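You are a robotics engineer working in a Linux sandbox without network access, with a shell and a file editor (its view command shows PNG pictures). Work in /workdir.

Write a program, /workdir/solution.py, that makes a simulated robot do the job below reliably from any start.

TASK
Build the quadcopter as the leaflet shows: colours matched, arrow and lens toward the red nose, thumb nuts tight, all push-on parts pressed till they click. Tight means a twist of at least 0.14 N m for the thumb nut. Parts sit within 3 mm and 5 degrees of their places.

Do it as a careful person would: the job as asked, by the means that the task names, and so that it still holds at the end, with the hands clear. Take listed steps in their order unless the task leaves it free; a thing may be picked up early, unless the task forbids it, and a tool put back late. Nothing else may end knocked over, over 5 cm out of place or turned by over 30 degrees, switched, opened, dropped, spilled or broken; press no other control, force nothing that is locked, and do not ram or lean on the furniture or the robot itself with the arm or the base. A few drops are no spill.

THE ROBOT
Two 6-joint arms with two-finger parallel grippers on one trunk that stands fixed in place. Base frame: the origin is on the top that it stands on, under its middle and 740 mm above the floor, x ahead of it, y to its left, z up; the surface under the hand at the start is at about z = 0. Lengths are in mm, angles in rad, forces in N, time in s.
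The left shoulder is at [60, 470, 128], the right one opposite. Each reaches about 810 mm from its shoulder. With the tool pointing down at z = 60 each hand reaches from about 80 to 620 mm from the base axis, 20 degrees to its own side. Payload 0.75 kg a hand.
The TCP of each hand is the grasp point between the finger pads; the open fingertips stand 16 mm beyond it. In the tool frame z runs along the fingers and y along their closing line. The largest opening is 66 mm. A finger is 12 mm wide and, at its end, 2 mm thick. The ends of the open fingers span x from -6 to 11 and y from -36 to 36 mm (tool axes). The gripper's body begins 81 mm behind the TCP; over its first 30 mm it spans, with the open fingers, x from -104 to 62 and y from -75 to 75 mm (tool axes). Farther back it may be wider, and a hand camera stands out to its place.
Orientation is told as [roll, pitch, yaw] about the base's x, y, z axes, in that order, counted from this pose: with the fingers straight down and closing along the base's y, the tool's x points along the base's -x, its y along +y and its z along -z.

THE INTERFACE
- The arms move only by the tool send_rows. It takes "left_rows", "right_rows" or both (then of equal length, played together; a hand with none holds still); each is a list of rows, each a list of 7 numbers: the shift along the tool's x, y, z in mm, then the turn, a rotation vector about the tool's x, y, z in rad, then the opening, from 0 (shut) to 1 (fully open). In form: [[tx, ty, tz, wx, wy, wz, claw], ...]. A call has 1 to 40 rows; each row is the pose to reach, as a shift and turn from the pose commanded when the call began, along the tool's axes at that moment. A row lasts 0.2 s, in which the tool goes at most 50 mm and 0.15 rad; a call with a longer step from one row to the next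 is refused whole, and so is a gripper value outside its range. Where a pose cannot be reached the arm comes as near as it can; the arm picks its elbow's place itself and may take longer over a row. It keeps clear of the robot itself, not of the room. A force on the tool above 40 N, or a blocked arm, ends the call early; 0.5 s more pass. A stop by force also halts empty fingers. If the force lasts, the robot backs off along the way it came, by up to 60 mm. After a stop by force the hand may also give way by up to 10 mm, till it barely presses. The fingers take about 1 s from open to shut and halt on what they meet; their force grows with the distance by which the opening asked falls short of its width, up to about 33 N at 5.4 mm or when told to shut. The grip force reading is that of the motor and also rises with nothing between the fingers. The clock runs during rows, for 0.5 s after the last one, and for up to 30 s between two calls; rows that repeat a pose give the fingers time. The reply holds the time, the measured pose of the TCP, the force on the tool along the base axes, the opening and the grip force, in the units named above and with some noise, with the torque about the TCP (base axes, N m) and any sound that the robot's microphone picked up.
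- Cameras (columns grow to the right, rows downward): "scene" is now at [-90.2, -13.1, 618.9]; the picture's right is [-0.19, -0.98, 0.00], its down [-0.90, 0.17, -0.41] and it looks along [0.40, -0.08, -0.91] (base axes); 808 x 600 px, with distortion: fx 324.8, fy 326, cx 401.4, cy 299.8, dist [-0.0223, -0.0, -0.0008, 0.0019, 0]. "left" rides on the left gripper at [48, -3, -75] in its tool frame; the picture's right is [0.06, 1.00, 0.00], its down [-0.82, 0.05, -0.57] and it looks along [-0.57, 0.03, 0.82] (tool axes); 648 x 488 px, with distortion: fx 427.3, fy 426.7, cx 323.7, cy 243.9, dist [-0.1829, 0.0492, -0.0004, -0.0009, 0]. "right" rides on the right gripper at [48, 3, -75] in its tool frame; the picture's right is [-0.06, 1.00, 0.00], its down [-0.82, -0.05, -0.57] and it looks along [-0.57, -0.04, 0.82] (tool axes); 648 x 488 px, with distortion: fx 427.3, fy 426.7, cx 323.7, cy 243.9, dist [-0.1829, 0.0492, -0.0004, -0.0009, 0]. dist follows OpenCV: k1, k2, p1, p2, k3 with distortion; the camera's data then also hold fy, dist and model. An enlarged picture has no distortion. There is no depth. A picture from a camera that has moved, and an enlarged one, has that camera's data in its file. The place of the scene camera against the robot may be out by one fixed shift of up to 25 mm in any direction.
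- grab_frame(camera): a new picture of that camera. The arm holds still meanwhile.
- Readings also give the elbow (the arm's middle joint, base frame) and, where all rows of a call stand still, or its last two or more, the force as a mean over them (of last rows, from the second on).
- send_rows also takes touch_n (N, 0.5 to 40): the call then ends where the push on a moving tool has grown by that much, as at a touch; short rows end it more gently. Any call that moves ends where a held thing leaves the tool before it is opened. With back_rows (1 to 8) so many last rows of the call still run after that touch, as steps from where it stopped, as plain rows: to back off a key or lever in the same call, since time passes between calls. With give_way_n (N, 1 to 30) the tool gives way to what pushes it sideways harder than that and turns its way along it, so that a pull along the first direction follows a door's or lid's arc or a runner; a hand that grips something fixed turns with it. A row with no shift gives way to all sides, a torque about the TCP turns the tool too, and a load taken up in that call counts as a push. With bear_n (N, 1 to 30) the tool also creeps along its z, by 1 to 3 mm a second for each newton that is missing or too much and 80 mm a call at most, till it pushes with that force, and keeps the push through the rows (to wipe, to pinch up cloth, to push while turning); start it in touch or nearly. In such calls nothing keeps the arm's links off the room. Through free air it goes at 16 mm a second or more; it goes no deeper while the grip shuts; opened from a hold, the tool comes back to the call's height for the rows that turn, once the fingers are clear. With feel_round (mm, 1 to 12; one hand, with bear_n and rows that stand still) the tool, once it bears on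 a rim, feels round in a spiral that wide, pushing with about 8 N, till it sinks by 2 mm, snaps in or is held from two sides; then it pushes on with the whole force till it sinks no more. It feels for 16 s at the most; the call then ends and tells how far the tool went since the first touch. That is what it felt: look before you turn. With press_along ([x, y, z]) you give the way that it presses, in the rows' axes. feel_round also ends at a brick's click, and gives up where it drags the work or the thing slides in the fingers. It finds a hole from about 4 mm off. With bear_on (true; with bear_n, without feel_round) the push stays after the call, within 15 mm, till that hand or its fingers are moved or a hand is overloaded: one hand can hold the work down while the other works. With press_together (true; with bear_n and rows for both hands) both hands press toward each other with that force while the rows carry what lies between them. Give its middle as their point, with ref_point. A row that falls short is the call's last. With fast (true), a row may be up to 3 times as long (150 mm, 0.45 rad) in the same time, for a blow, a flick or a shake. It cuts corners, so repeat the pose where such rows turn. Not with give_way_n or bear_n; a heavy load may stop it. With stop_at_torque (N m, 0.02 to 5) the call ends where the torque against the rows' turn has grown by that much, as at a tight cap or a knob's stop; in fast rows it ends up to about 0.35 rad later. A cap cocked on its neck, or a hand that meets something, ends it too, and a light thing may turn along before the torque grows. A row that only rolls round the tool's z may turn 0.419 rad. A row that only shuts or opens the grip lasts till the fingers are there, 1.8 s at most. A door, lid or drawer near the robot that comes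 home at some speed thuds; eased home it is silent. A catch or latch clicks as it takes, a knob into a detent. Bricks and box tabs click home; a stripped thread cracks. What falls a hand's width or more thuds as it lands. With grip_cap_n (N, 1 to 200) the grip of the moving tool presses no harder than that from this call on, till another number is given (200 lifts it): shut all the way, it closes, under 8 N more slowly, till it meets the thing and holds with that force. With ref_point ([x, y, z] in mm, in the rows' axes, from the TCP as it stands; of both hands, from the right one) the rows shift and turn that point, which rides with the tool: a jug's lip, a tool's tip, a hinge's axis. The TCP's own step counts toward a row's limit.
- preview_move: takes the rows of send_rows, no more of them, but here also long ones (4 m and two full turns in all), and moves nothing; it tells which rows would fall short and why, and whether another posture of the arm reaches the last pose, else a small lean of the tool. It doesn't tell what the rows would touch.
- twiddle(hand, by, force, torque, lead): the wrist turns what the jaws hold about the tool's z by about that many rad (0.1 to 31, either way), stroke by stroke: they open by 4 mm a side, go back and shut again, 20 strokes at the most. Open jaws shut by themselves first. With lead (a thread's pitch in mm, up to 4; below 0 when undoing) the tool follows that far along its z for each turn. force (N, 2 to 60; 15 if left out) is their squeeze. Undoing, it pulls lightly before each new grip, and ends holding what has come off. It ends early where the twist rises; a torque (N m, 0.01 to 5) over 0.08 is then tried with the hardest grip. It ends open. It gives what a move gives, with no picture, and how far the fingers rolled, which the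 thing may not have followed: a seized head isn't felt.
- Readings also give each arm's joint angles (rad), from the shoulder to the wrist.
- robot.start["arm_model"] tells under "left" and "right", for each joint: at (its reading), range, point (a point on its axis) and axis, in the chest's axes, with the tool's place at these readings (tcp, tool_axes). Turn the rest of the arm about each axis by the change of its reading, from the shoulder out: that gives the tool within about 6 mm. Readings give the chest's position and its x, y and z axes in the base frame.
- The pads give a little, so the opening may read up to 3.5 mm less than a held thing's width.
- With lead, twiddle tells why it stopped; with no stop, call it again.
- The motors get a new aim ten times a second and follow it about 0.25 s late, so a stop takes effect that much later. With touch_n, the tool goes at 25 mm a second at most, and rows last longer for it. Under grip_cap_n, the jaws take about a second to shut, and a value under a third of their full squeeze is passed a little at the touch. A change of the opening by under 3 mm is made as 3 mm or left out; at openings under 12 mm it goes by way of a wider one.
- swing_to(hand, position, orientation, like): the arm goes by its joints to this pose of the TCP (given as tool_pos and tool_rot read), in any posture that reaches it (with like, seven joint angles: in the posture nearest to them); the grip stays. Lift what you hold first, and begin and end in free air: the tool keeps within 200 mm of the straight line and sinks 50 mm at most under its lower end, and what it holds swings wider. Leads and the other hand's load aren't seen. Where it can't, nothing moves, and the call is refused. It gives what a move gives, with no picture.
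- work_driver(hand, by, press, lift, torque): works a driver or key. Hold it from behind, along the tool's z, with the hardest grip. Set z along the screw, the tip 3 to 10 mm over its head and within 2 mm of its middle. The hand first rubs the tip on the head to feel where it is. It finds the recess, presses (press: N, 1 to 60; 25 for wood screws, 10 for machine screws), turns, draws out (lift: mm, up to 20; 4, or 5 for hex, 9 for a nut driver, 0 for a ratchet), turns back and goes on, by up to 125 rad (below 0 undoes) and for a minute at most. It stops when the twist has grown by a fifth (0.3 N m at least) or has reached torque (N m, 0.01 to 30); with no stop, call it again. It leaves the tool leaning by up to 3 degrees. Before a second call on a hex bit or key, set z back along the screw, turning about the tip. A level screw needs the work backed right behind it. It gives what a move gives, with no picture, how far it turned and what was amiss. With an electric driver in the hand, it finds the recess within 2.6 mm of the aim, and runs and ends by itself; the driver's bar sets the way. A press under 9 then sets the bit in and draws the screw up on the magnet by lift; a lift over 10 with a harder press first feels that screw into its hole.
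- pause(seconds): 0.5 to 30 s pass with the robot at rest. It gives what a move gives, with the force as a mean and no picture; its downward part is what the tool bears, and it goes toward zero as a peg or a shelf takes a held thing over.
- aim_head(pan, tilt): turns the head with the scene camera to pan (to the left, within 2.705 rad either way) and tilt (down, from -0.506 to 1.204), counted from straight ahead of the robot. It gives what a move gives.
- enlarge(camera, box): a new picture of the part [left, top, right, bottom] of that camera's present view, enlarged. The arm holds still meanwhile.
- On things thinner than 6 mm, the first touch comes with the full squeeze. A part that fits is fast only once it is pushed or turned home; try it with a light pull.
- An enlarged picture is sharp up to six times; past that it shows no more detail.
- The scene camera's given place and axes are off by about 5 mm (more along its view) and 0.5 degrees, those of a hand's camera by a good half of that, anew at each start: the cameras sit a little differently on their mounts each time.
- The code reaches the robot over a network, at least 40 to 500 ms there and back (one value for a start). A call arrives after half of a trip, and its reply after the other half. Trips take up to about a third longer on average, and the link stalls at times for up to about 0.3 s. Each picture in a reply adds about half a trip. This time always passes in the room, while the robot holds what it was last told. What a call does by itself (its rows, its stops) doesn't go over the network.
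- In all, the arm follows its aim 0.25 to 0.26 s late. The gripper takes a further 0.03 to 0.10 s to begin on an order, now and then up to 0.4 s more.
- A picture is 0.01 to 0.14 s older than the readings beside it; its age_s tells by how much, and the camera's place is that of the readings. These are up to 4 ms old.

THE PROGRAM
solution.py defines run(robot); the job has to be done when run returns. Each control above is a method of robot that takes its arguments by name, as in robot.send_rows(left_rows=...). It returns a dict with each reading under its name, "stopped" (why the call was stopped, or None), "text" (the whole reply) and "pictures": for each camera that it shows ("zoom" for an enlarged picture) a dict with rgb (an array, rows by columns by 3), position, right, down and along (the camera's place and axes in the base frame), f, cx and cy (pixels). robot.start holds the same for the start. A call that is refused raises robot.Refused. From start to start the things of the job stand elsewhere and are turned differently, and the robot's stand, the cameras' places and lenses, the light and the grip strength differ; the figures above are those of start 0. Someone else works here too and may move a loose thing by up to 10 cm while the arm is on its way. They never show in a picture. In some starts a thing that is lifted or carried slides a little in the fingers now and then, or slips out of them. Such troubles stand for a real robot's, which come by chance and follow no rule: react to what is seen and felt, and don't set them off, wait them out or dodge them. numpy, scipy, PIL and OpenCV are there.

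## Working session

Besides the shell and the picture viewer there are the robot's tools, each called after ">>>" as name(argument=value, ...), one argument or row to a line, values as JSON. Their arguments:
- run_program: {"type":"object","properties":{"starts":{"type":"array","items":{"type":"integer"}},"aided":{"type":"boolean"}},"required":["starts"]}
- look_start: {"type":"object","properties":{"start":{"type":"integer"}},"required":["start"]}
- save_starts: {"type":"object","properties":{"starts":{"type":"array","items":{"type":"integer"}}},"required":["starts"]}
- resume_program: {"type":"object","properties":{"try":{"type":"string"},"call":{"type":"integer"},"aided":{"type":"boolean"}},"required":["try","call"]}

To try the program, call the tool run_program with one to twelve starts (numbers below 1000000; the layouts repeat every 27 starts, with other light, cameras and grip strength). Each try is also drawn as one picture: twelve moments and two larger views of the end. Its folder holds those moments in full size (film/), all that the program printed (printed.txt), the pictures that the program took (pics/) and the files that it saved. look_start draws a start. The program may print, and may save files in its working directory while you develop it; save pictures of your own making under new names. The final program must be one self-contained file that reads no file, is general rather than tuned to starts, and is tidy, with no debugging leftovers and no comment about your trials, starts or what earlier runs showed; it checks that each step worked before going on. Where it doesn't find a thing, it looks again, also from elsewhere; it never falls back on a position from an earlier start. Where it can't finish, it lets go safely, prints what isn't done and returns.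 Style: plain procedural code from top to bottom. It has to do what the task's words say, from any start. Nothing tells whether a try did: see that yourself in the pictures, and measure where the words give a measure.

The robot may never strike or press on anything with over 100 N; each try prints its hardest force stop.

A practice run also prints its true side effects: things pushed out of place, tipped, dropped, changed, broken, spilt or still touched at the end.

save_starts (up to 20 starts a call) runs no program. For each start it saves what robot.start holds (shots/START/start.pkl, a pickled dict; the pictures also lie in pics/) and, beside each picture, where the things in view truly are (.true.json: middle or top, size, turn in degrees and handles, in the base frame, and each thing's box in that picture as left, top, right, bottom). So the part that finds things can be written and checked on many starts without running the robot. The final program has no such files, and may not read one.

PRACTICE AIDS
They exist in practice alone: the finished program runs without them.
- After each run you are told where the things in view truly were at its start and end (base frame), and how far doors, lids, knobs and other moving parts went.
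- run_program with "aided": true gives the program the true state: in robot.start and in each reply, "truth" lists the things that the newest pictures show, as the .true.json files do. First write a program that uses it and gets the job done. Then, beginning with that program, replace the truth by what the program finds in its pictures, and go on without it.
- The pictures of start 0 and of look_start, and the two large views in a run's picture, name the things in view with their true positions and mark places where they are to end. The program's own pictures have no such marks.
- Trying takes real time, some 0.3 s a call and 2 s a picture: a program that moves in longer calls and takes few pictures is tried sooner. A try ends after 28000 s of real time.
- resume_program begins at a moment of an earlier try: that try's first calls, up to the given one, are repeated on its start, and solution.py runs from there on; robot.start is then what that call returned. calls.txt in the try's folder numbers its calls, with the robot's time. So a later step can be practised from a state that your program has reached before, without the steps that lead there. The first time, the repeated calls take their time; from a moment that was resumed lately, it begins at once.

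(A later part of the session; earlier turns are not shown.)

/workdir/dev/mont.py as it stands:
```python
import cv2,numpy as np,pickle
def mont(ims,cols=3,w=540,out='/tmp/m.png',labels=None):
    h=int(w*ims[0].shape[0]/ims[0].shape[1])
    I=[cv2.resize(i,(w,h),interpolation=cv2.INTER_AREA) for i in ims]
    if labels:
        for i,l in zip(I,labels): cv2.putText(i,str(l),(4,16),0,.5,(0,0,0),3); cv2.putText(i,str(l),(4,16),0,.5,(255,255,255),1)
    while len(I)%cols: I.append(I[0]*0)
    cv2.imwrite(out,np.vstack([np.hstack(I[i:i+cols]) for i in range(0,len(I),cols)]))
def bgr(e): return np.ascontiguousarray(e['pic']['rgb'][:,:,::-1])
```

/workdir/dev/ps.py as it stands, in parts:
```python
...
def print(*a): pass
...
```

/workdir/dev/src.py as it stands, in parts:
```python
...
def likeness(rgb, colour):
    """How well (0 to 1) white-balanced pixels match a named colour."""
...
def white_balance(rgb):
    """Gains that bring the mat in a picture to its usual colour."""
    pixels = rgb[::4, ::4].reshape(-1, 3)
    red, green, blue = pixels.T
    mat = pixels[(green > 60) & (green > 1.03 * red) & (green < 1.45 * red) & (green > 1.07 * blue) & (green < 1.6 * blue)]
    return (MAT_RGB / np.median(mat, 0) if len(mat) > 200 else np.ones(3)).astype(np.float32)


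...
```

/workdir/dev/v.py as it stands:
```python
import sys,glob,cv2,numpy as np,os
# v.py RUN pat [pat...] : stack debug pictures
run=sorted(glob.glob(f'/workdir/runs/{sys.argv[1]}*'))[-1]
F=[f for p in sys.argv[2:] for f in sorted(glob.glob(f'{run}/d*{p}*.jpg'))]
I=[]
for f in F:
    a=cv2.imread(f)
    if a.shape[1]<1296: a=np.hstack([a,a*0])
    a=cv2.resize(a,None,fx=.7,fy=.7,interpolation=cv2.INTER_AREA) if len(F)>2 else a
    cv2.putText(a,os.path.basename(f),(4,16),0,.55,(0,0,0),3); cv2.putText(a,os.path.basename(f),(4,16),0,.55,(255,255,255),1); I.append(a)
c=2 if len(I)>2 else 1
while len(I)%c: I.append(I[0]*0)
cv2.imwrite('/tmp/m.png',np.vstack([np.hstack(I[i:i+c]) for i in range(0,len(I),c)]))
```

View /workdir/runs/049_start6/film.png

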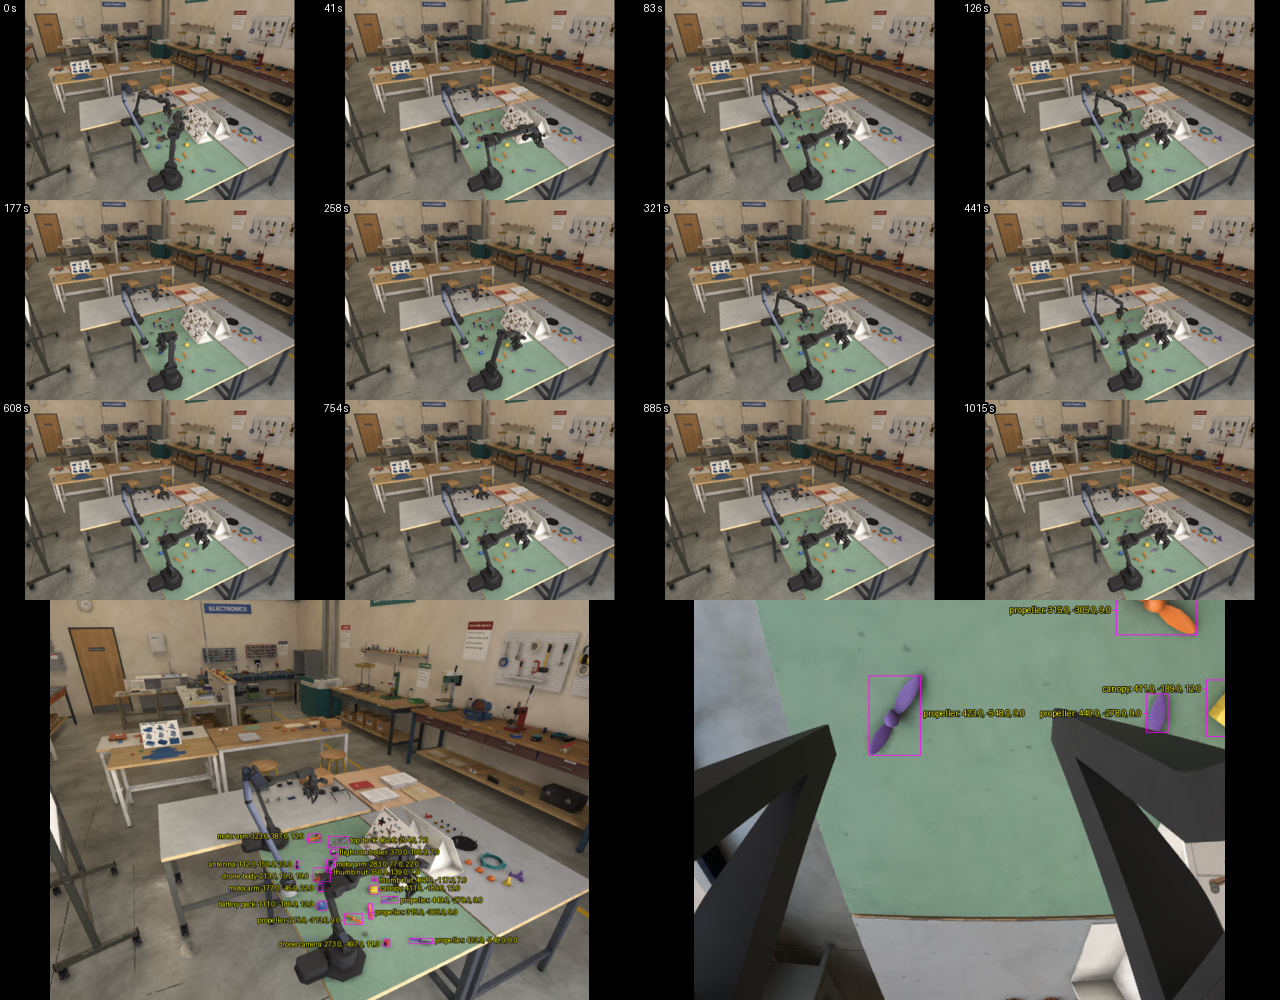

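```bash
cd /workdir/dev; grep -n -A150 "fetch battery" ../runs/049_start52/dbg.txt | cut -c1-170 | head -150
```

```text
514:[1089] ===== fetch battery None 0.7 right lean 9.74 [  50.97 -206.97   12.96]
515-[1093]   match battery [(0.9, 126)]
516-[1093]   observe battery 0.92 [ 0.17  1.7   1.88  0.37 -0.1   0.1 ]
517-[1097]   observe battery 0.91 [-0.18 -0.83  0.83  0.18  0.   -0.06]
518-[1105] closed 28.9 33.1 [ 0.08  0.15 -0.2   0.24  0.19 -0.28]
519-[1108] grip battery q 0.79 1 change [ 0.39  0.01 -0.23 -0.02 -0.02  0.22] open 28.9
520-[1111] grip battery q 0.72 1 change [-3.61 -1.11  4.57 -0.41  0.27 -0.13] open 28.9
521-[1111]   observe body 0.47 [ 0.33  0.23  0.62  0.23  0.08 -0.19]
522-[1111] base 0.55 [-0.23 -0.13 -0.56 -0.04  0.24  0.08]
523-[1111] seat moved [ 0.2   0.09  0.12  0.01  0.25 -0.07]
524-[1115] grip battery q 0.77 1 change [-0.05  0.02  0.08  0.01  0.6  -0.02] open 28.9
525-[1115]   observe body 0.44 [-0.    0.42 -0.01  0.25  0.17 -0.07]
526-[1115] base 0.61 [ 0.03 -0.03 -0.26  0.01  0.21 -0.08]
527-[1115] seat moved [ 0.07  0.38 -0.02  0.05  0.27 -0.12]
528-[1118] at mouth [-0.03 -0.2  -0.18 -0.33  0.08 -0.24]
529-[1119]    lower 10.62 [ 0.02 -0.11 10.8 ]
530-[1120]    lower 8.92 [-0.11  0.29  8.2 ]
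531-[1121]    lower 7.22 [-0.13  0.01  5.8 ]
532-[1122]    lower 5.52 [-0.38 -0.89  4.95]
533-[1123]    lower 3.82 [-0.28 -0.79  4.95]
534-[1124]    lower 2.12 [-0.19 -0.06  4.83]
535-[1125]    nudge [0.21 0.58 4.48]
536-[1125] ATTEMPT battery (0, 0) height 4.48
537-[1126]    pressed 9 -0.07 [0.9, 6.9, 17.9]
538-[1127]    pressed 13 -0.18 [-0.1, 4.3, 22.1]
539-[1128]    pressed 17 -0.43 [-1.7, -1.2, 24.7]
540-[1129]    pressed 20 -0.62 [1.1, 9.1, 31.1]
541-[1130]    pressed 23 -0.81 [0.7, 10.7, 33.9]
542-[1131]    pressed 26 -2.92 [1.4, 14.5, 36.3]
543-[1137]   observe body 0.44 [ 0.09  0.08 -0.25  0.18 -0.11  0.11]
544-[1137] CHECK battery False q 0.78 off seat [ 1.79  0.87  1.84  0.26 -1.81  1.52]
545-[1141]   observe body 0.45 [-0.4   0.68  0.25  0.13 -0.07 -0.02]
546-[1141] CHECK battery False q 0.46 off seat [ 1.5   0.63  0.89  0.28 -4.03 -0.  ]
547-[1147] SETBACK battery None the left hand is held up
548-[1147] CHECKPOINT setback cpu 67 real 1120
549-[1152]   observe body 0.41 [ 0.13  0.11  0.46  0.27 -0.15 -0.01]
550-[1152] CHECK battery False q 0.54 off seat [ 0.33  1.39  1.62  0.02 -3.43  0.4 ]
551-[1159] SETBACK battery None the left hand is held up
552-[1159] CHECKPOINT setback cpu 67 real 1129
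553-[1164]   observe body 0.44 [-0.23 -0.19  0.2  -0.08  0.08  0.03]
554-[1164] CHECK battery False q 0.49 off seat [-0.1   1.48  1.86 -0.41  0.18  0.15]
555-[1171] SETBACK battery None the left hand is held up
556-[1171] CHECKPOINT setback cpu 68 real 1139
557-[1176]   observe body 0.42 [-0.16 -0.18 -0.05 -0.08  0.09  0.01]
558-[1176] CHECK battery False q 0.52 off seat [ 0.05  1.64  2.07 -0.34  0.13 -0.07]
559-[1183] SETBACK battery None the left hand is held up
560-[1183] CHECKPOINT setback cpu 69 real 1148
561-[1188]   observe body 0.42 [-0.1   0.21 -0.24  0.11 -0.04  0.08]
562-[1188] CHECK battery False q 0.16 off seat [ 0.27  1.23  0.78  2.37 -0.2   5.74]
563-[1188] SETBACK battery None the battery does not sit right
564-[1188] CHECKPOINT setback cpu 70 real 1152
565-[1235] SETBACK battery None the battery is not to be seen on the table
566-[1235] CHECKPOINT setback cpu 75 real 1195
567-[1240]   observe body 0.4 [ 0.25  0.14  0.28  0.28  0.02 -0.04]
568-[1240] CHECK battery False q 0.51 off seat [ 0.17  2.65  2.74 -1.53  0.66  1.61]
569-[1246] SETBACK battery None the left hand is held up
570-[1246] CHECKPOINT setback cpu 76 real 1205
571-[1251]   observe body 0.45 [-0.12  0.17  0.09  0.09 -0.08  0.07]
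572-[1251] CHECK battery False q 0.48 off seat [-3.75  0.88 15.04 -0.55 -6.97  1.33]
573-[1251] SETBACK battery None the battery does not sit right
574-[1251] CHECKPOINT setback cpu 77 real 1209
575:[1251] ===== fetch battery None 0.7 left lean 9.74 [172.81   3.31  49.08]
576-[1254]   observe body 0.47 [-0.01  0.1  -0.24  0.16 -0.01 -0.01]
577-[1254]   observe battery 0.8 [-0.25  2.84 -4.8  -0.77  6.61  0.12]
578-[1254]   observe body 0.48 [ 0.04  0.03  0.01  0.05 -0.05  0.01]
579-[1258]   observe battery 0.7 [ 0.06  0.28 -0.54  0.05  2.31  0.05]
580-[1264] closed 28.9 33.0 [-0.09  0.28  1.23  0.09  0.07 -0.27]
581-[1266] CAUGHT? rise -0.22 lift 9.31 [0.4692444958626169, 0.4145480502552176] [ 0.13  0.13 -0.26  0.19  0.07 -0.09]
582-[1269] grip battery q 0.51 1 change [ 0.06  0.07  0.28 -0.05  1.31 -0.03] open 28.9
583-[1271] grip battery q 0.48 1 change [-0.44 -0.22  1.58 -0.01  3.82  0.35] open 28.9
584-[1271]   observe body 0.51 [-0.26 -0.32  0.21  0.06  0.13 -0.15]
585-[1271] base 0.61 [-0.08 -0.03 -0.4  -0.04  0.16  0.03]
586-[1271] seat moved [-0.24 -0.27 -0.12 -0.06  0.21 -0.07]
587-[1275] grip battery q 0.64 1 change [-0.17  0.23 -1.31 -0.04 -5.37 -0.38] open 28.9
588-[1275]   observe body 0.48 [ 0.1   0.41  0.39 -0.05  0.23  0.11]
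589-[1275] base 0.64 [ 0.07 -0.02 -0.2  -0.06  0.14  0.02]
590-[1275] seat moved [ 0.28  0.32  0.25 -0.07  0.18  0.08]
591-[1282] at mouth [ 0.63 -0.35  0.63  0.03  0.04 -0.22]
592-[1283]    lower 11.43 [ 0.19 -0.4  11.32]
593-[1284]    lower 9.73 [-0.51 -0.11  9.52]
594-[1285]    lower 8.03 [-0.17 -0.69  9.32]
595-[1286]    lower 6.33 [-0.05 -0.37  6.73]
596-[1287]    lower 4.63 [-0.07  0.18  4.72]
597-[1288]    lower 2.93 [-0.04  0.42  3.21]
598-[1289]    lower 1.23 [-0.37  0.5   2.  ]
599-[1290]    lower -0.47 [-0.18 -0.1   1.4 ]
600-[1291]    lower -2.17 [ 0.44 -1.52  1.22]
601-[1292]    nudge [ 0.43 -1.37  1.22]
602-[1292] ATTEMPT battery (0, 0) height 1.22
603-[1293]    pressed 9 -0.17 [-0.2, -1.2, 15.5]
604-[1294] send_rows TEXT None ['heard: snap']
605-[1294]    pressed 13 -1.31 [1.4, -6.3, 15.8]
606-[1300]   observe body 0.55 [-0.13 -0.7  -0.39 -0.16 -0.1  -0.09]
607-[1300] CHECK battery True q 0.91 off seat [ 0.19 -0.06 -0.2  -0.42 -0.27 -0.4 ]
608-[1300] CHECKPOINT batteryNone cpu 82 real 1250
609-[1300] ===== fetch camera None 1.2 right lean 0.0 [ 267.64 -130.16   11.01]
610-[1304]   match camera [(0.59, 127)]
611-[1304]   observe camera 0.66 [ 0.09  0.38  1.04  0.01 -0.19 -0.22]
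612-[1308]   observe camera 0.65 [-0.09  0.11  0.51 -0.06 -0.32  0.1 ]
613-[1317] closed 18.9 33.1 [-0.12  0.71 -0.39  0.49 -0.15  0.34]
614-[1320] grip camera q 0.68 1 change [-0.12  0.06 -0.39 -0.2  -0.59  0.06] open 18.9
615-[1323] grip camera q 0.57 1 change [-0.17 -0.05  0.25  0.17 -0.98 -0.09] open 18.9
616-[1323]   observe body 0.53 [ 0.71 -0.32 -0.12  0.34  0.39  0.22]
617-[1323] base 0.53 [ 0.45 -0.07  0.12  0.01  0.07  0.  ]
618-[1323] seat moved [ 1.23 -0.23 -0.18  0.05  0.19  0.22]
619-[1327] grip camera q 0.67 1 change [ 0.09  0.03  0.16 -0.14  0.68  0.05] open 18.9
620-[1327]   observe body 0.48 [-0.04  0.02  0.49  0.38 -0.12  0.06]
621-[1327] base 0.57 [ 0.06 -0.04 -0.06 -0.06 -0.02 -0.06]
622-[1327] seat moved [-0.09 -0.11  0.35  0.07 -0.06 -0.01]
623-[1331] at mouth [ 0.4  -0.18  0.04 -0.02  0.13  0.25]
624-[1332]    lower 5.34 [0.62 0.27 6.93]
625-[1333]    lower 3.64 [0.5  0.01 4.73]
626-[1334]    lower 1.94 [ 0.54 -0.02  3.62]
627-[1335]    lower 0.24 [0.66 0.1  3.59]
628-[1336]    nudge [0.67 0.07 3.58]
629-[1337]    CIRCLE [1.68 0.88 3.8 ]
630-[1338]    lower 2.1 [1.73 1.03 3.79]
631-[1339]    lower 0.4 [1.86 1.25 3.66]
632-[1340]    nudge [1.82 1.29 3.68]
633-[1340] ATTEMPT camera (0, 0) height 3.68
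634-[1342] CAUGHT? rise -0.25 lift 9.61 [0.5007365000190491, 0.496793497795747] [ 0.73  0.73 -0.25  0.14  0.02  0.15]
635-[1344] grip camera q 0.66 1 change [ 0.02 -0.02  0.06  0.07  0.24  0.05] open 18.9
636-[1344]   observe body 0.49 [ 0.8   0.64 -0.21  0.09 -0.01  0.16]
637-[1344] base 0.51 [-0.01  0.07 -0.21 -0.07  0.06 -0.14]
638-[1344] seat moved [ 0.82  0.72 -0.39 -0.05  0.05  0.04]
639-[1350]    lower 4.87 [ 0.43 -0.18  4.16]
640-[1351]    lower 3.17 [0.89 0.67 4.13]
641-[1352]    lower 1.47 [1.13 1.19 4.1 ]
642-[1353]    nudge [1.18 1.22 4.08]
643-[1354]    CIRCLE [-0.3   1.96  4.81]
644-[1355]    lower 3.11 [-0.04  2.69  4.09]
645-[1356]    lower 1.41 [-0.06  2.62  4.06]
646-[1357]    nudge [0.08 2.62 3.93]
647-[1357] ATTEMPT camera (0, 0) height 3.93
648-[1359] CAUGHT? rise -0.66 lift 11.58 [0.4719073511943077, 0.4716660369921648] [ 0.46  0.31 -0.55 -0.34  0.08  0.38]
649-[1361] grip camera q 0.65 1 change [-0.   -0.01  0.03  0.    0.05 -0.05] open 18.9
650-[1361]   observe body 0.48 [ 0.72  0.26 -0.39 -0.2   0.01  0.3 ]
651-[1361] base 0.54 [-0.06  0.11 -0.26 -0.06  0.01 -0.13]
652-[1361] seat moved [ 0.78  0.55 -0.46 -0.11  0.    0.13]
653-[1366]    lower 5.26 [-0.05 -0.29  4.32]
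654-[1367]    lower 3.56 [0.2  0.16 4.31]
655-[1368]    lower 1.86 [0.25 0.69 4.01]
656-[1369]    lower 0.16 [0.32 0.8  3.99]
657-[1370]    nudge [-0.33 -0.02  3.97]
658-[1371]    CIRCLE [-0.19  1.21  3.52]
659-[1372]    lower 1.82 [-0.31  1.05  1.41]
660-[1373]    lower 0.12 [-0.19  1.2   1.39]
661-[1374]    lower -1.58 [0.06 1.65 1.28]
662-[1375]    nudge [0.09 1.74 1.26]
663-[1375] ATTEMPT camera (1, 1) height 1.26
```

```bash
cd /workdir/dev; ls ../runs/049_start52/d11[0-9]*; python v.py 049_start52 d1115 d1137 d1141 d1251; sed -n '/^\[112[0-9]\]/p;/^\[113[0-2]\]/p;/^\[114[2-7]\]/p' ../runs/049_start52/moves.txt | cut -c1-200
```

```text
../runs/049_start52/d1108_held.jpg
../runs/049_start52/d1111_seat.jpg
../runs/049_start52/d1115_seat.jpg
../runs/049_start52/d1137_check.jpg
../runs/049_start52/d1141_check.jpg
../runs/049_start52/d1152_check.jpg
../runs/049_start52/d1164_check.jpg
../runs/049_start52/d1176_check.jpg
../runs/049_start52/d1188_check.jpg
../runs/049_start52/d1192_lookout.jpg
../runs/049_start52/d1197_lookout.jpg
../runs/049_start52/d1199_lookout.jpg
[1120] step_to lower r tip [174.97   4.01  48.22] dq [-0.  2. -0.  1. -1.  1.] F [1.6, 2.9, 2.9] T [-0.24, 0.09, 0.04] open 28.9
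[1121] step_to lower r tip [174.95   3.73  45.83] dq [ 0.  1.  2.  0. -4.  1.] F [1.0, 3.0, 3.8] T [-0.19, 0.09, -0.02] open 28.9
[1122] step_to lower r tip [174.72   2.94  44.97] dq [ 1. -2.  5. -1. -2.  0.] F [-3.0, -13.1, -1.7] T [0.22, -0.04, -0.02] open 28.9
[1123] step_to lower r tip [174.82   3.04  44.97] dq [ 0. -4.  4. -0.  0.  0.] F [-1.3, -5.1, 2.1] T [-0.11, 0.1, 0.03] open 28.9
[1124] step_to lower r tip [174.92   3.68  44.86] dq [-0. -9.  6.  2. -3. -5.] F [-2.2, -9.6, 6.0] T [-0.16, 0.2, 0.1] open 28.9
[1125] press lower r tip [175.26   4.15  44.5 ] dq [  0. -11.   1.   7. -10. -10.] F [2.9, 8.0, 13.8] T [-0.1, 0.48, -0.04] open 28.9
[1126] press push_home r tip [175.35   4.1   44.43] dq [  4. -18.  -9.  14.  -3.  -0.] F [0.9, 6.9, 17.9] T [-0.06, 0.55, -0.07] open 28.9
[1127] press push_home r tip [175.5    4.09  44.32] dq [  6. -28.  -9.  21.  -7.   2.] F [-0.1, 4.3, 22.1] T [-0.12, 0.6, -0.07] open 28.9
[1128] press push_home r tip [175.69   4.07  44.08] dq [ 10. -37. -13.  21.  -9.   7.] F [-1.7, -1.2, 24.7] T [0.25, 0.43, -0.19] open 28.9
[1129] press push_home r tip [175.78   4.12  43.89] dq [  8. -40. -21.  25.  -4.   6.] F [1.1, 9.1, 31.1] T [-0.24, 0.58, -0.14] open 29.0
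[1130] press push_home r tip [175.92   4.17  43.69] dq [  9. -45. -24.  22.  -4.  10.] F [0.7, 10.7, 33.9] T [-0.21, 0.53, -0.21] open 29.0
[1131] press push_home r tip [176.18   4.15  41.58] dq [  9. -50. -23.  18. -12.   9.] F [1.4, 14.5, 36.3] T [-0.2, 0.46, -0.14] open 29.0
[1132] press push_home r tip [176.2    4.17  41.73] dq [  1. -18.   4.   3. -15.   1.] F [2.4, 7.4, 2.9] T [-0.27, 0.12, 0.01] open 29.0
[1142] follow move_to l tip [179.51   2.91  63.21] dq [-0.  4. -9.  1.  3. -4.] F [-0.4, -2.9, 4.5] T [0.27, 0.03, -0.02] open 4.9
[1143] step_to steer l tip [179.93   4.03  59.6 ] dq [1. 1. 0. 0. 1. 1.] F [0.8, 0.4, 3.6] T [0.27, 0.03, -0.01] open 4.9
[1143]    miss [-0.6  -0.41  0.44]
[1144] step_to steer l tip [180.35   4.25  56.41] dq [ 3. -0.  2. -1. -5.  3.] F [1.3, -3.1, 8.9] T [0.27, 0.15, 0.01] open 5.1
[1144]    miss [-1.2   0.07  0.46]
[1145] step_to steer l tip [181.18   3.13  56.74] dq [ 4. -2. -7. -0.  0.  2.] F [3.7, -8.7, 12.9] T [0.3, 0.2, 0.0] open 5.2
[1145]    miss [-2.16  1.66 -3.03]
[1146] step_to steer l tip [181.44   2.76  56.67] dq [  6. -11.  -3.  -5.  -4.   6.] F [2.6, -5.0, 15.0] T [0.29, 0.09, 0.0] open 5.1
[1146]    miss [-2.41  2.03 -6.12]
[1147] step_to steer l tip [180.37   3.9   56.49] dq [  2. -15.   4.   0.  -6.  -3.] F [-2.1, 8.7, 10.1] T [-0.28, 0.09, 0.03] open 5.1
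[1147]    miss [-1.34  0.89 -5.95]Traceback (most recent call last):
  File "/workdir/dev/v.py", line 13, in <module>
    cv2.imwrite('/tmp/m.png',np.vstack([np.hstack(I[i:i+c]) for i in range(0,len(I),c)]))
                             ~~~~~~~~~^^^^^^^^^^^^^^^^^^^^^^^^^^^^^^^^^^^^^^^^^^^^^^^^^^
    return _nx.concatenate(arrs, 0, dtype=dtype, casting=casting)
           ~~~~~~~~~~~~~~~^^^^^^^^^^^^^^^^^^^^^^^^^^^^^^^^^^^^^^^
ValueError: need at least one array to concatenate
```

View /tmp/m.png

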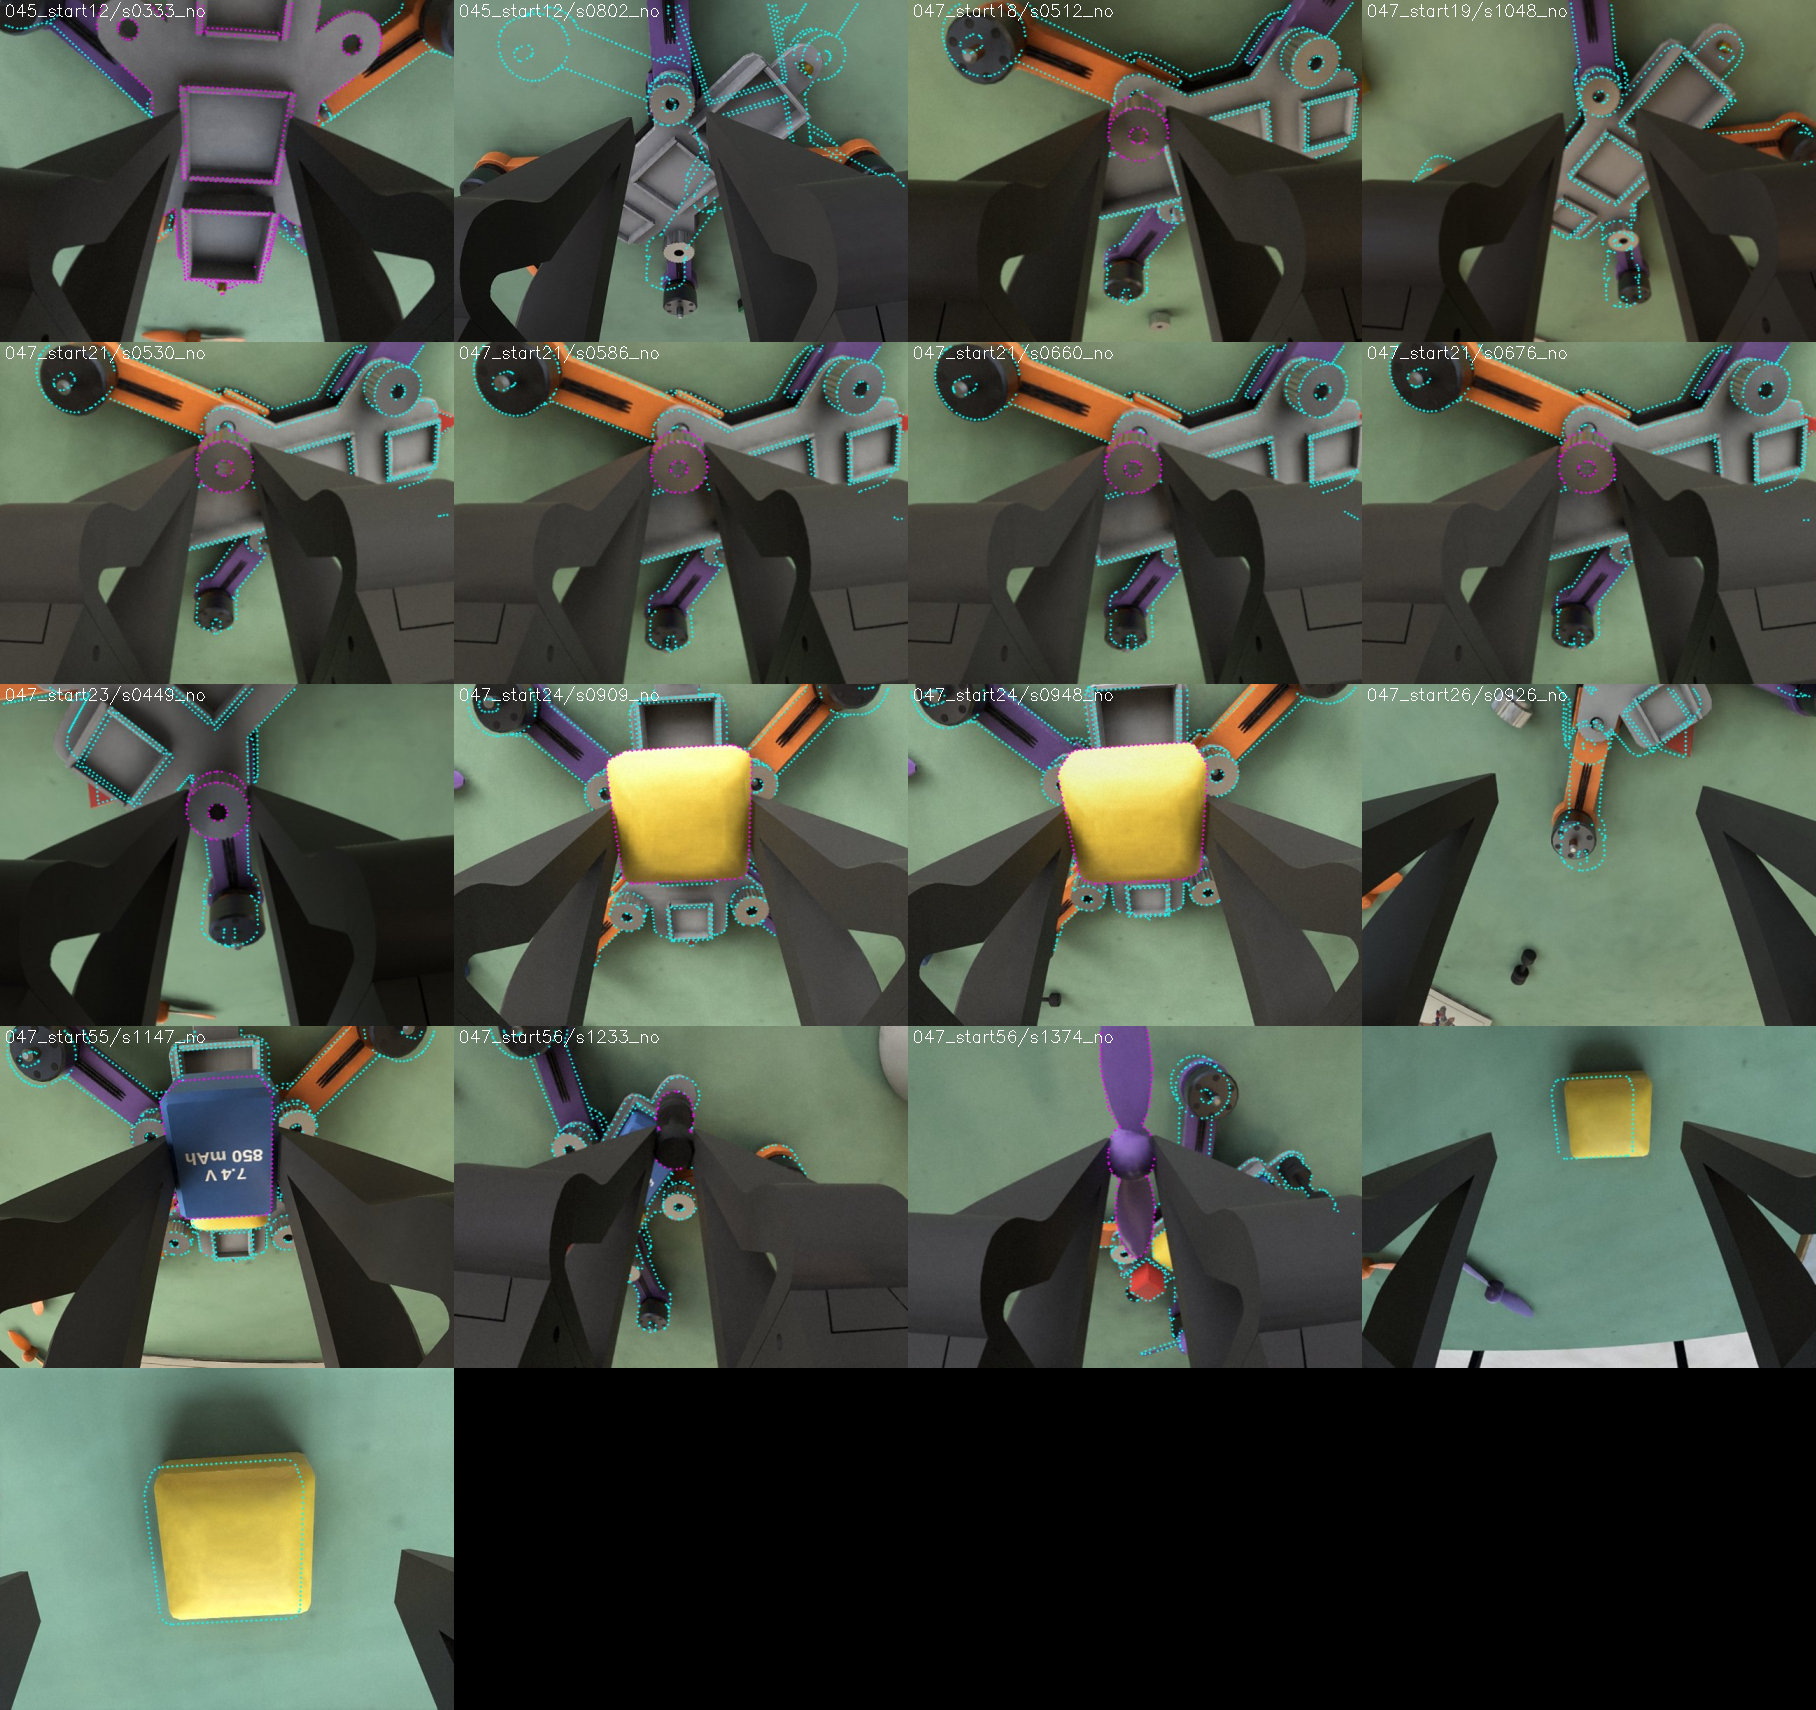

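```bash
cd /workdir/dev; cat v.py; python v.py 049_start52 'd1111*' 'd1115*' 'd1137*' 'd1141*'
```

```text
import sys,glob,cv2,numpy as np,os
# v.py RUN pat [pat...] : stack debug pictures
run=sorted(glob.glob(f'/workdir/runs/{sys.argv[1]}*'))[-1]
F=[f for p in sys.argv[2:] for f in sorted(glob.glob(f'{run}/d*{p}*.jpg'))]
I=[]
for f in F:
    a=cv2.imread(f)
    if a.shape[1]<1296: a=np.hstack([a,a*0])
    a=cv2.resize(a,None,fx=.7,fy=.7,interpolation=cv2.INTER_AREA) if len(F)>2 else a
    cv2.putText(a,os.path.basename(f),(4,16),0,.55,(0,0,0),3); cv2.putText(a,os.path.basename(f),(4,16),0,.55,(255,255,255),1); I.append(a)
c=2 if len(I)>2 else 1
while len(I)%c: I.append(I[0]*0)
cv2.imwrite('/tmp/m.png',np.vstack([np.hstack(I[i:i+c]) for i in range(0,len(I),c)]))Traceback (most recent call last):
  File "/workdir/dev/v.py", line 13, in <module>
    cv2.imwrite('/tmp/m.png',np.vstack([np.hstack(I[i:i+c]) for i in range(0,len(I),c)]))
                             ~~~~~~~~~^^^^^^^^^^^^^^^^^^^^^^^^^^^^^^^^^^^^^^^^^^^^^^^^^^
    return _nx.concatenate(arrs, 0, dtype=dtype, casting=casting)
           ~~~~~~~~~~~~~~~^^^^^^^^^^^^^^^^^^^^^^^^^^^^^^^^^^^^^^^
ValueError: need at least one array to concatenate
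```

View /tmp/m.png

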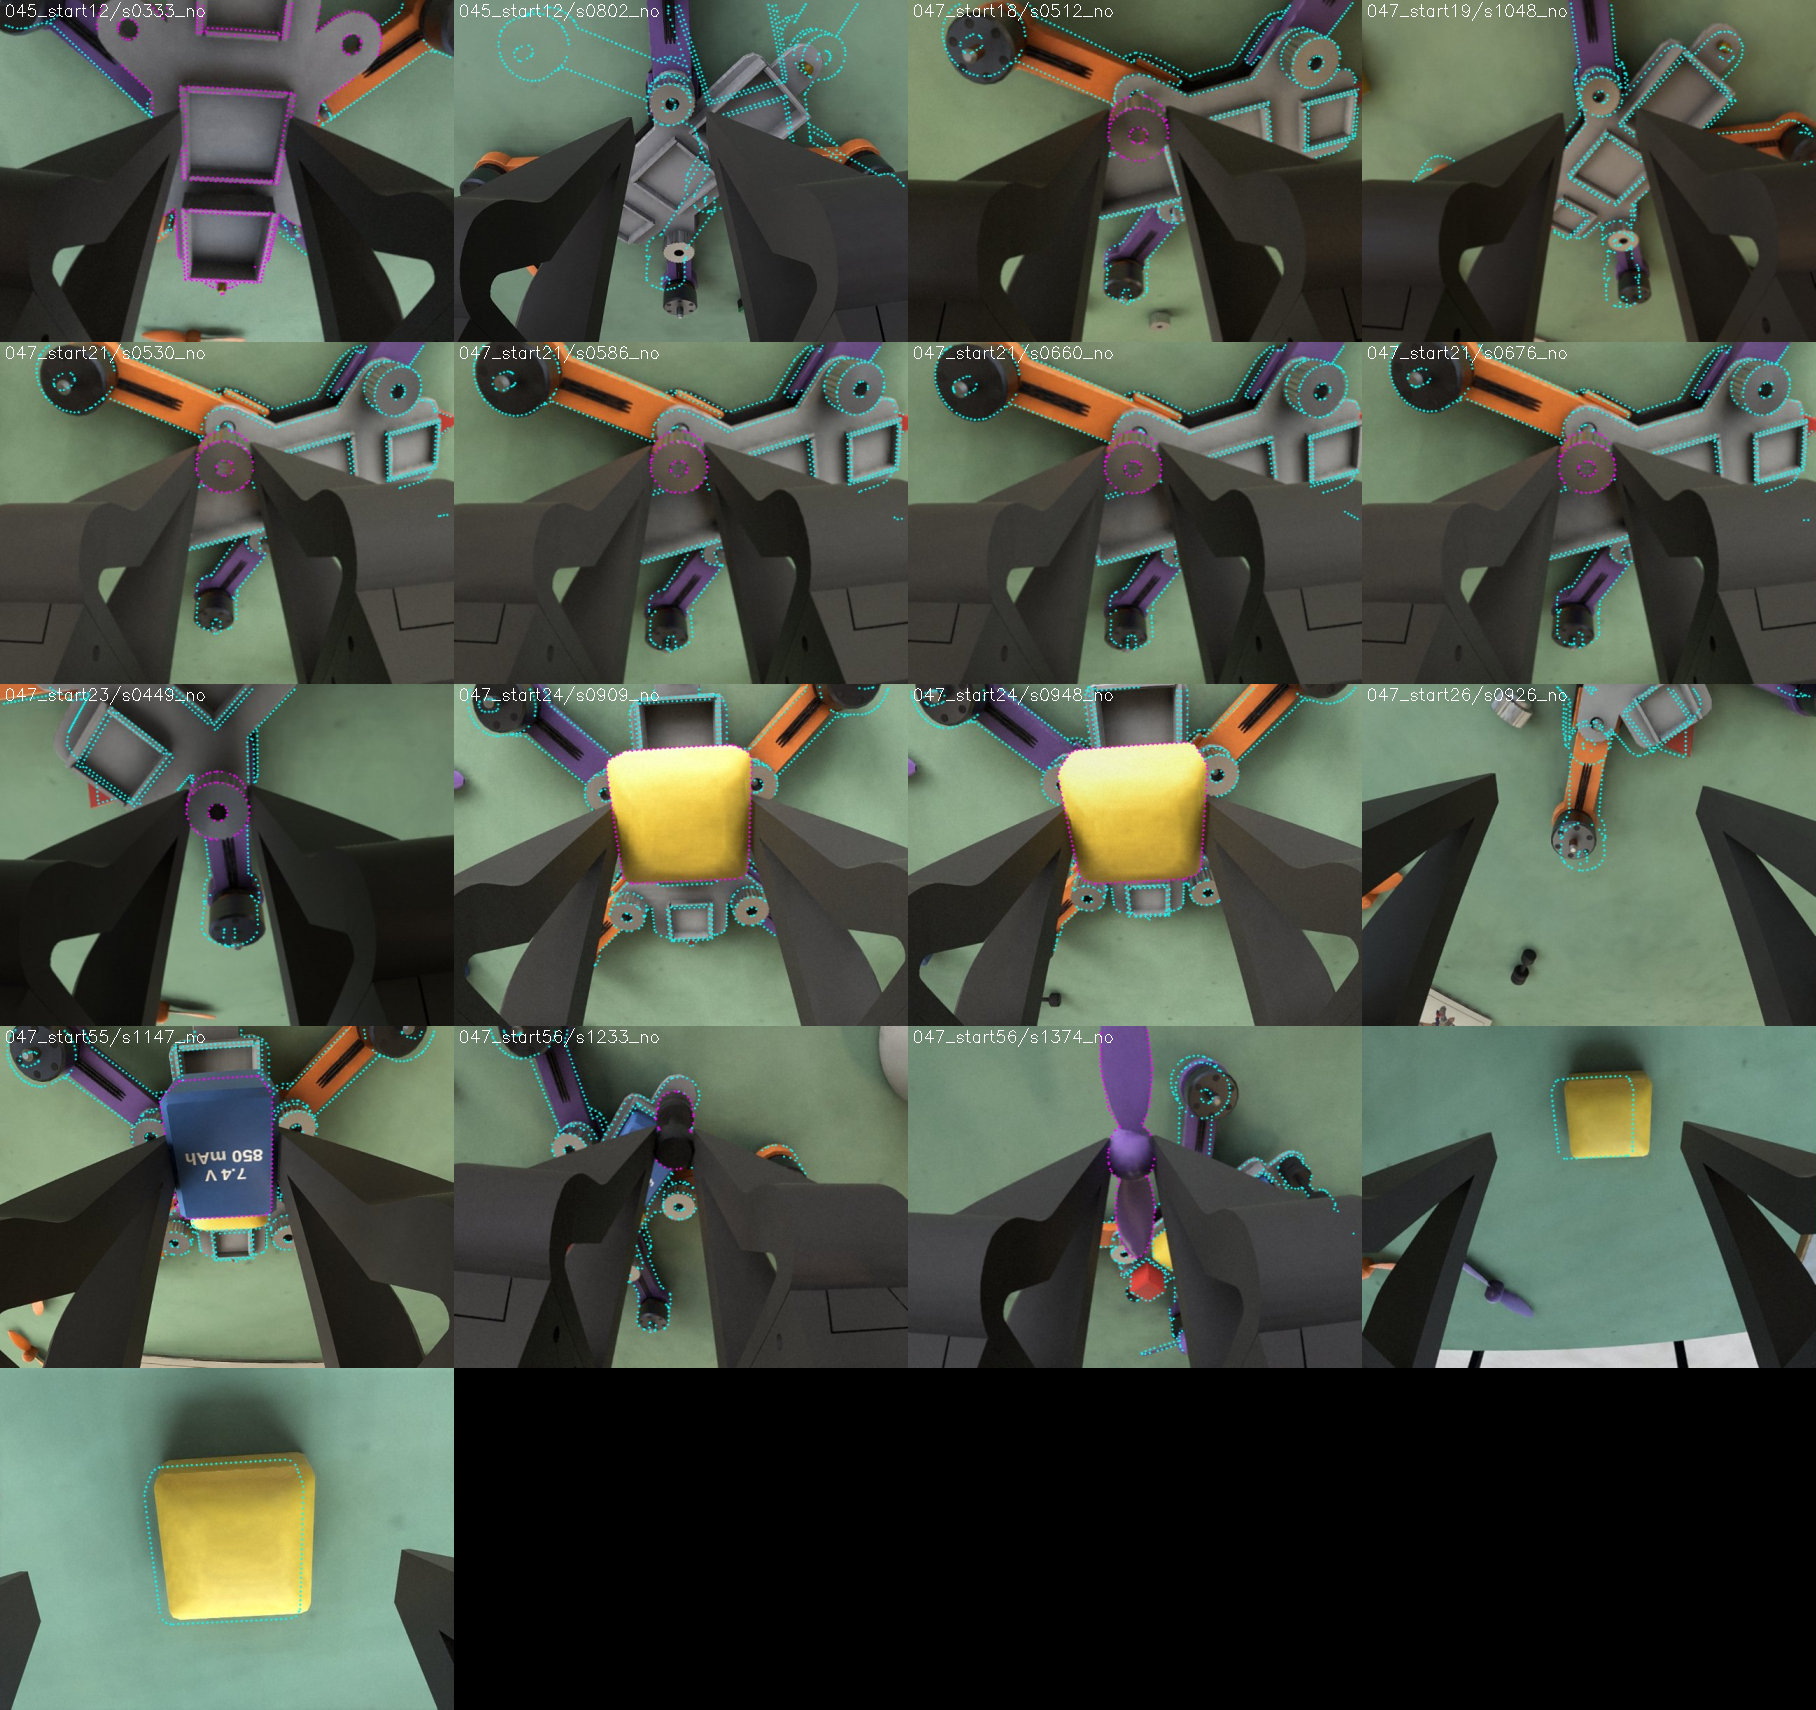

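```bash
cd /workdir/dev; rm /tmp/m.png; python v.py 049_start52 1111 1115 1137 1141; ls -la /tmp/m.png
```

```text
-rw-r--r-- 1 agent agent 1623749 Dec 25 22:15 /tmp/m.png
```

View /tmp/m.png

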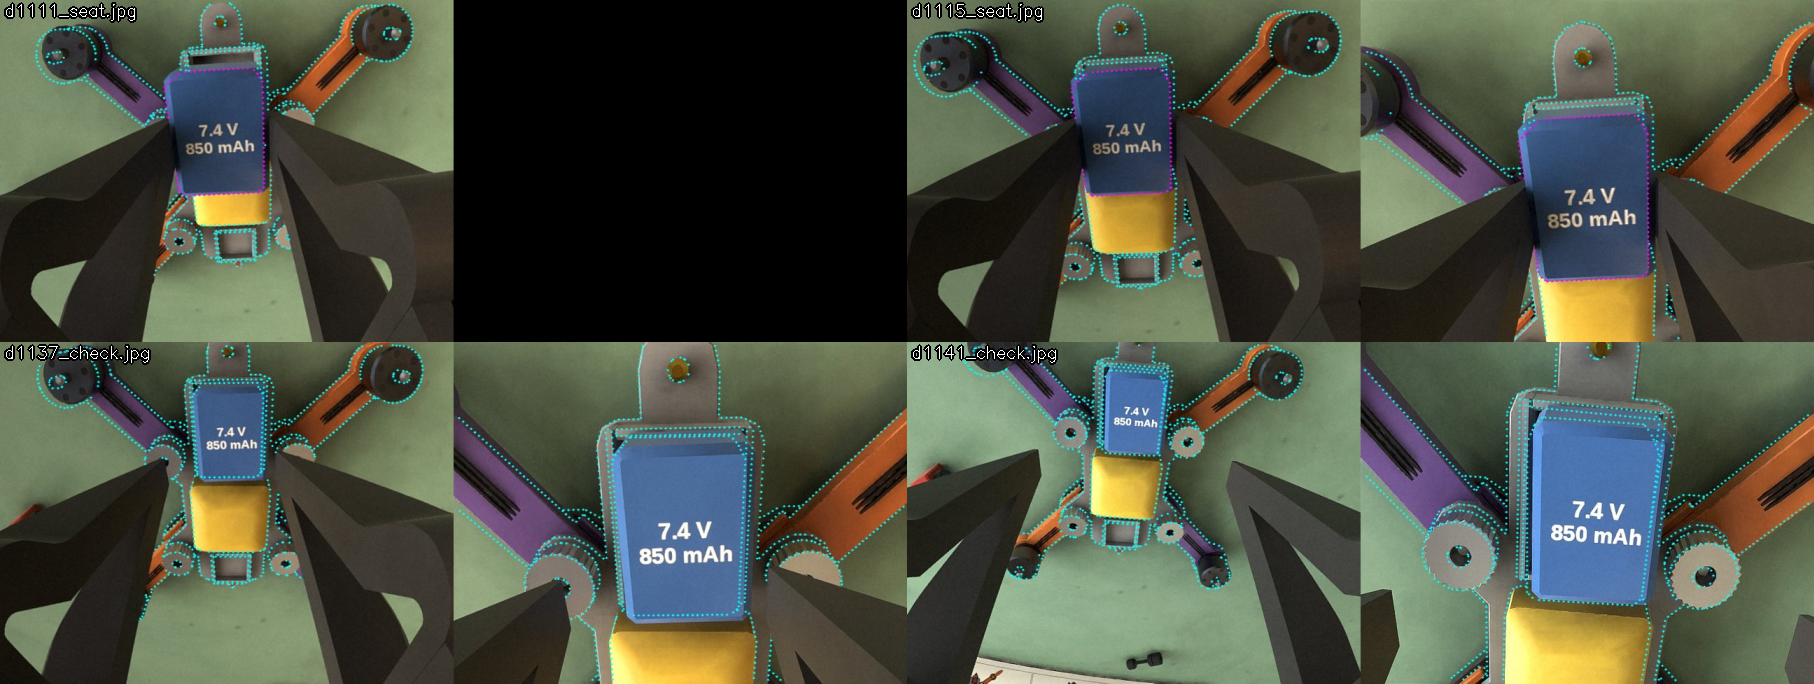

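```bash
cd /workdir/dev; ls ../runs/049_start52/pics | grep -n "^111[0-6]\|^113[5-8]" ; cat off.py
```

```text
111:1112_right.json
112:1112_right.png
113:1113_zoom.json
114:1113_zoom.png
115:1115_right.json
116:1115_right.png
117:1116_zoom.json
118:1116_zoom.png
131:1136_right.json
132:1136_right.png
133:1137_zoom.json
134:1137_zoom.png
import sys; sys.path.insert(0,"/workdir/dev")
import pickle,glob,time,json
exec(open('/workdir/dev/src.py').read()+open('/workdir/dev/dbg.py').read())
from mont import mont
np.set_printoptions(precision=2,suppress=True,linewidth=170)
def camT(p):
    T=np.eye(4); R=np.array([p['right'],p['down'],p['along']]).T; u,_,v=np.linalg.svd(R); T[:3,:3]=u@v; T[:3,3]=p['position']; return T
def toolT(r,h):
    T=np.eye(4); T[:3,:3]=Rotation.from_euler('xyz',r[h+'_tool_rot']).as_matrix()@np.diag([-1.,1,-1]); T[:3,3]=r[h+'_tool_pos']; return T
def draw(pic,solids,T,others=(),img=None,col=(255,255,0)):
    I=np.ascontiguousarray(np.clip(pic['rgb'],0,255).astype(np.uint8)[:,:,::-1]) if img is None else img
    r=outline(pic,solids,T,others,3)
    for q in to_pixels(pic,r['rays']): cv2.circle(I,(int(round(q[0]*4)),int(round(q[1]*4))),3,col,-1,cv2.LINE_AA,2)
    return I
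NAMES={'drone body':'body','motor arm':'arm','top deck':'deck','flight controller':'controller','canopy':'canopy','battery pack':'battery','drone camera':'camera','antenna':'antenna','propeller':'propeller','thumb nut':'nut'}
def truth_of(L):
    out=[]
    for e in L:
        for t in e['truth'] or []:
            if t['name'] in NAMES and not any(o['name']==t['name'] and np.hypot(*np.subtract(o['centre'],t['centre'])[:2])<3 for o in out): out.append(t)
    return out
def mounts(L):
    M={}
    for e in L[:2]:
        h=e['cam']; a=picture(e['pic']); a['gain']=white_balance(a['rgb']); N=inv(camT(e['pic']))@toolT(e['r'],h)
        T,q,n,_=fit([a],np.eye(4),fingers(66,'black'),N,[3,3,3,.004,.004,.004],(),(40,25,14,6,3)); M[h]=inv(T)
    return M
def shot_of(e,M):
    h=e['cam']; a=picture(e['pic']); a['gain']=white_balance(a['rgb']); tool=toolT(e['r'],h)
    F=fingers(e['r'][h+'_opening'])
    return dict(pics=[a],camera=tool@M[h],hidden=hidden_pixels(a,[(F,inv(M[h]))]),tool=tool,others=[(F,tool)])
PARTS=[new_part(k,c) for k,c,n in KIT]

def load(f):
    s,w=pickle.load(open(glob.glob('/workdir/runs/'+f)[0],'rb'))
    for p in s['pics']: p['rgb']=p['rgb'].astype(np.float32)
    return s,w
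def say(*a): print(*[np.round(x, 2) if isinstance(x, (float, np.floating)) else x for x in a])
```

```bash
cd /workdir/dev; python - <<'E'
exec(open('off.py').read())
I=cv2.imread('../runs/049_start52/pics/1116_zoom.png')[:,:,::-1].astype(np.float32)
g=white_balance(cv2.imread('../runs/049_start52/pics/1115_right.png')[:,:,::-1].astype(np.float32)); print(g)
for row in range(150,200,3):
    p=I[row,315:325].mean(0)*g; t=p.sum(); u,v=(p[0]-p[1])/(t+30),(p[2]-p[1])/(t+30)
    print(row,p.round(),round(float(np.hypot(u,v)),3),round(float(np.degrees(np.arctan2(v,u)))),round(float(likeness(p,'blue')),2))
cv2.imwrite('/tmp/m.png',cv2.resize(I[120:420,190:450,::-1],None,fx=2.5,fy=2.5))
E
```

```text
[1.11 1.14 1.18]
150 [154. 120.  41.] 0.251 -67 0.0
153 [155. 122.  41.] 0.251 -68 0.0
156 [160. 125.  42.] 0.252 -68 0.0
159 [181. 141.  42.] 0.27 -68 0.0
162 [216. 171.  56.] 0.26 -68 0.0
165 [219. 173.  58.] 0.259 -68 0.0
168 [221. 174.  59.] 0.258 -68 0.0
171 [223. 178.  61.] 0.255 -69 0.0
174 [226. 179.  60.] 0.257 -68 0.0
177 [225. 179.  61.] 0.255 -68 0.0
180 [226. 180.  62.] 0.254 -68 0.0
183 [227. 180.  60.] 0.258 -68 0.0
186 [232. 184.  63.] 0.257 -68 0.0
189 [235. 186.  63.] 0.257 -68 0.0
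192 [240. 189.  65.] 0.256 -68 0.0
195 [241. 191.  66.] 0.255 -68 0.0
198 [245. 195.  69.] 0.252 -68 0.0[ WARN:0@0.283] global loadsave.cpp:1063 imwrite_ Unsupported depth image for selected encoder is fallbacked to CV_8U.
```

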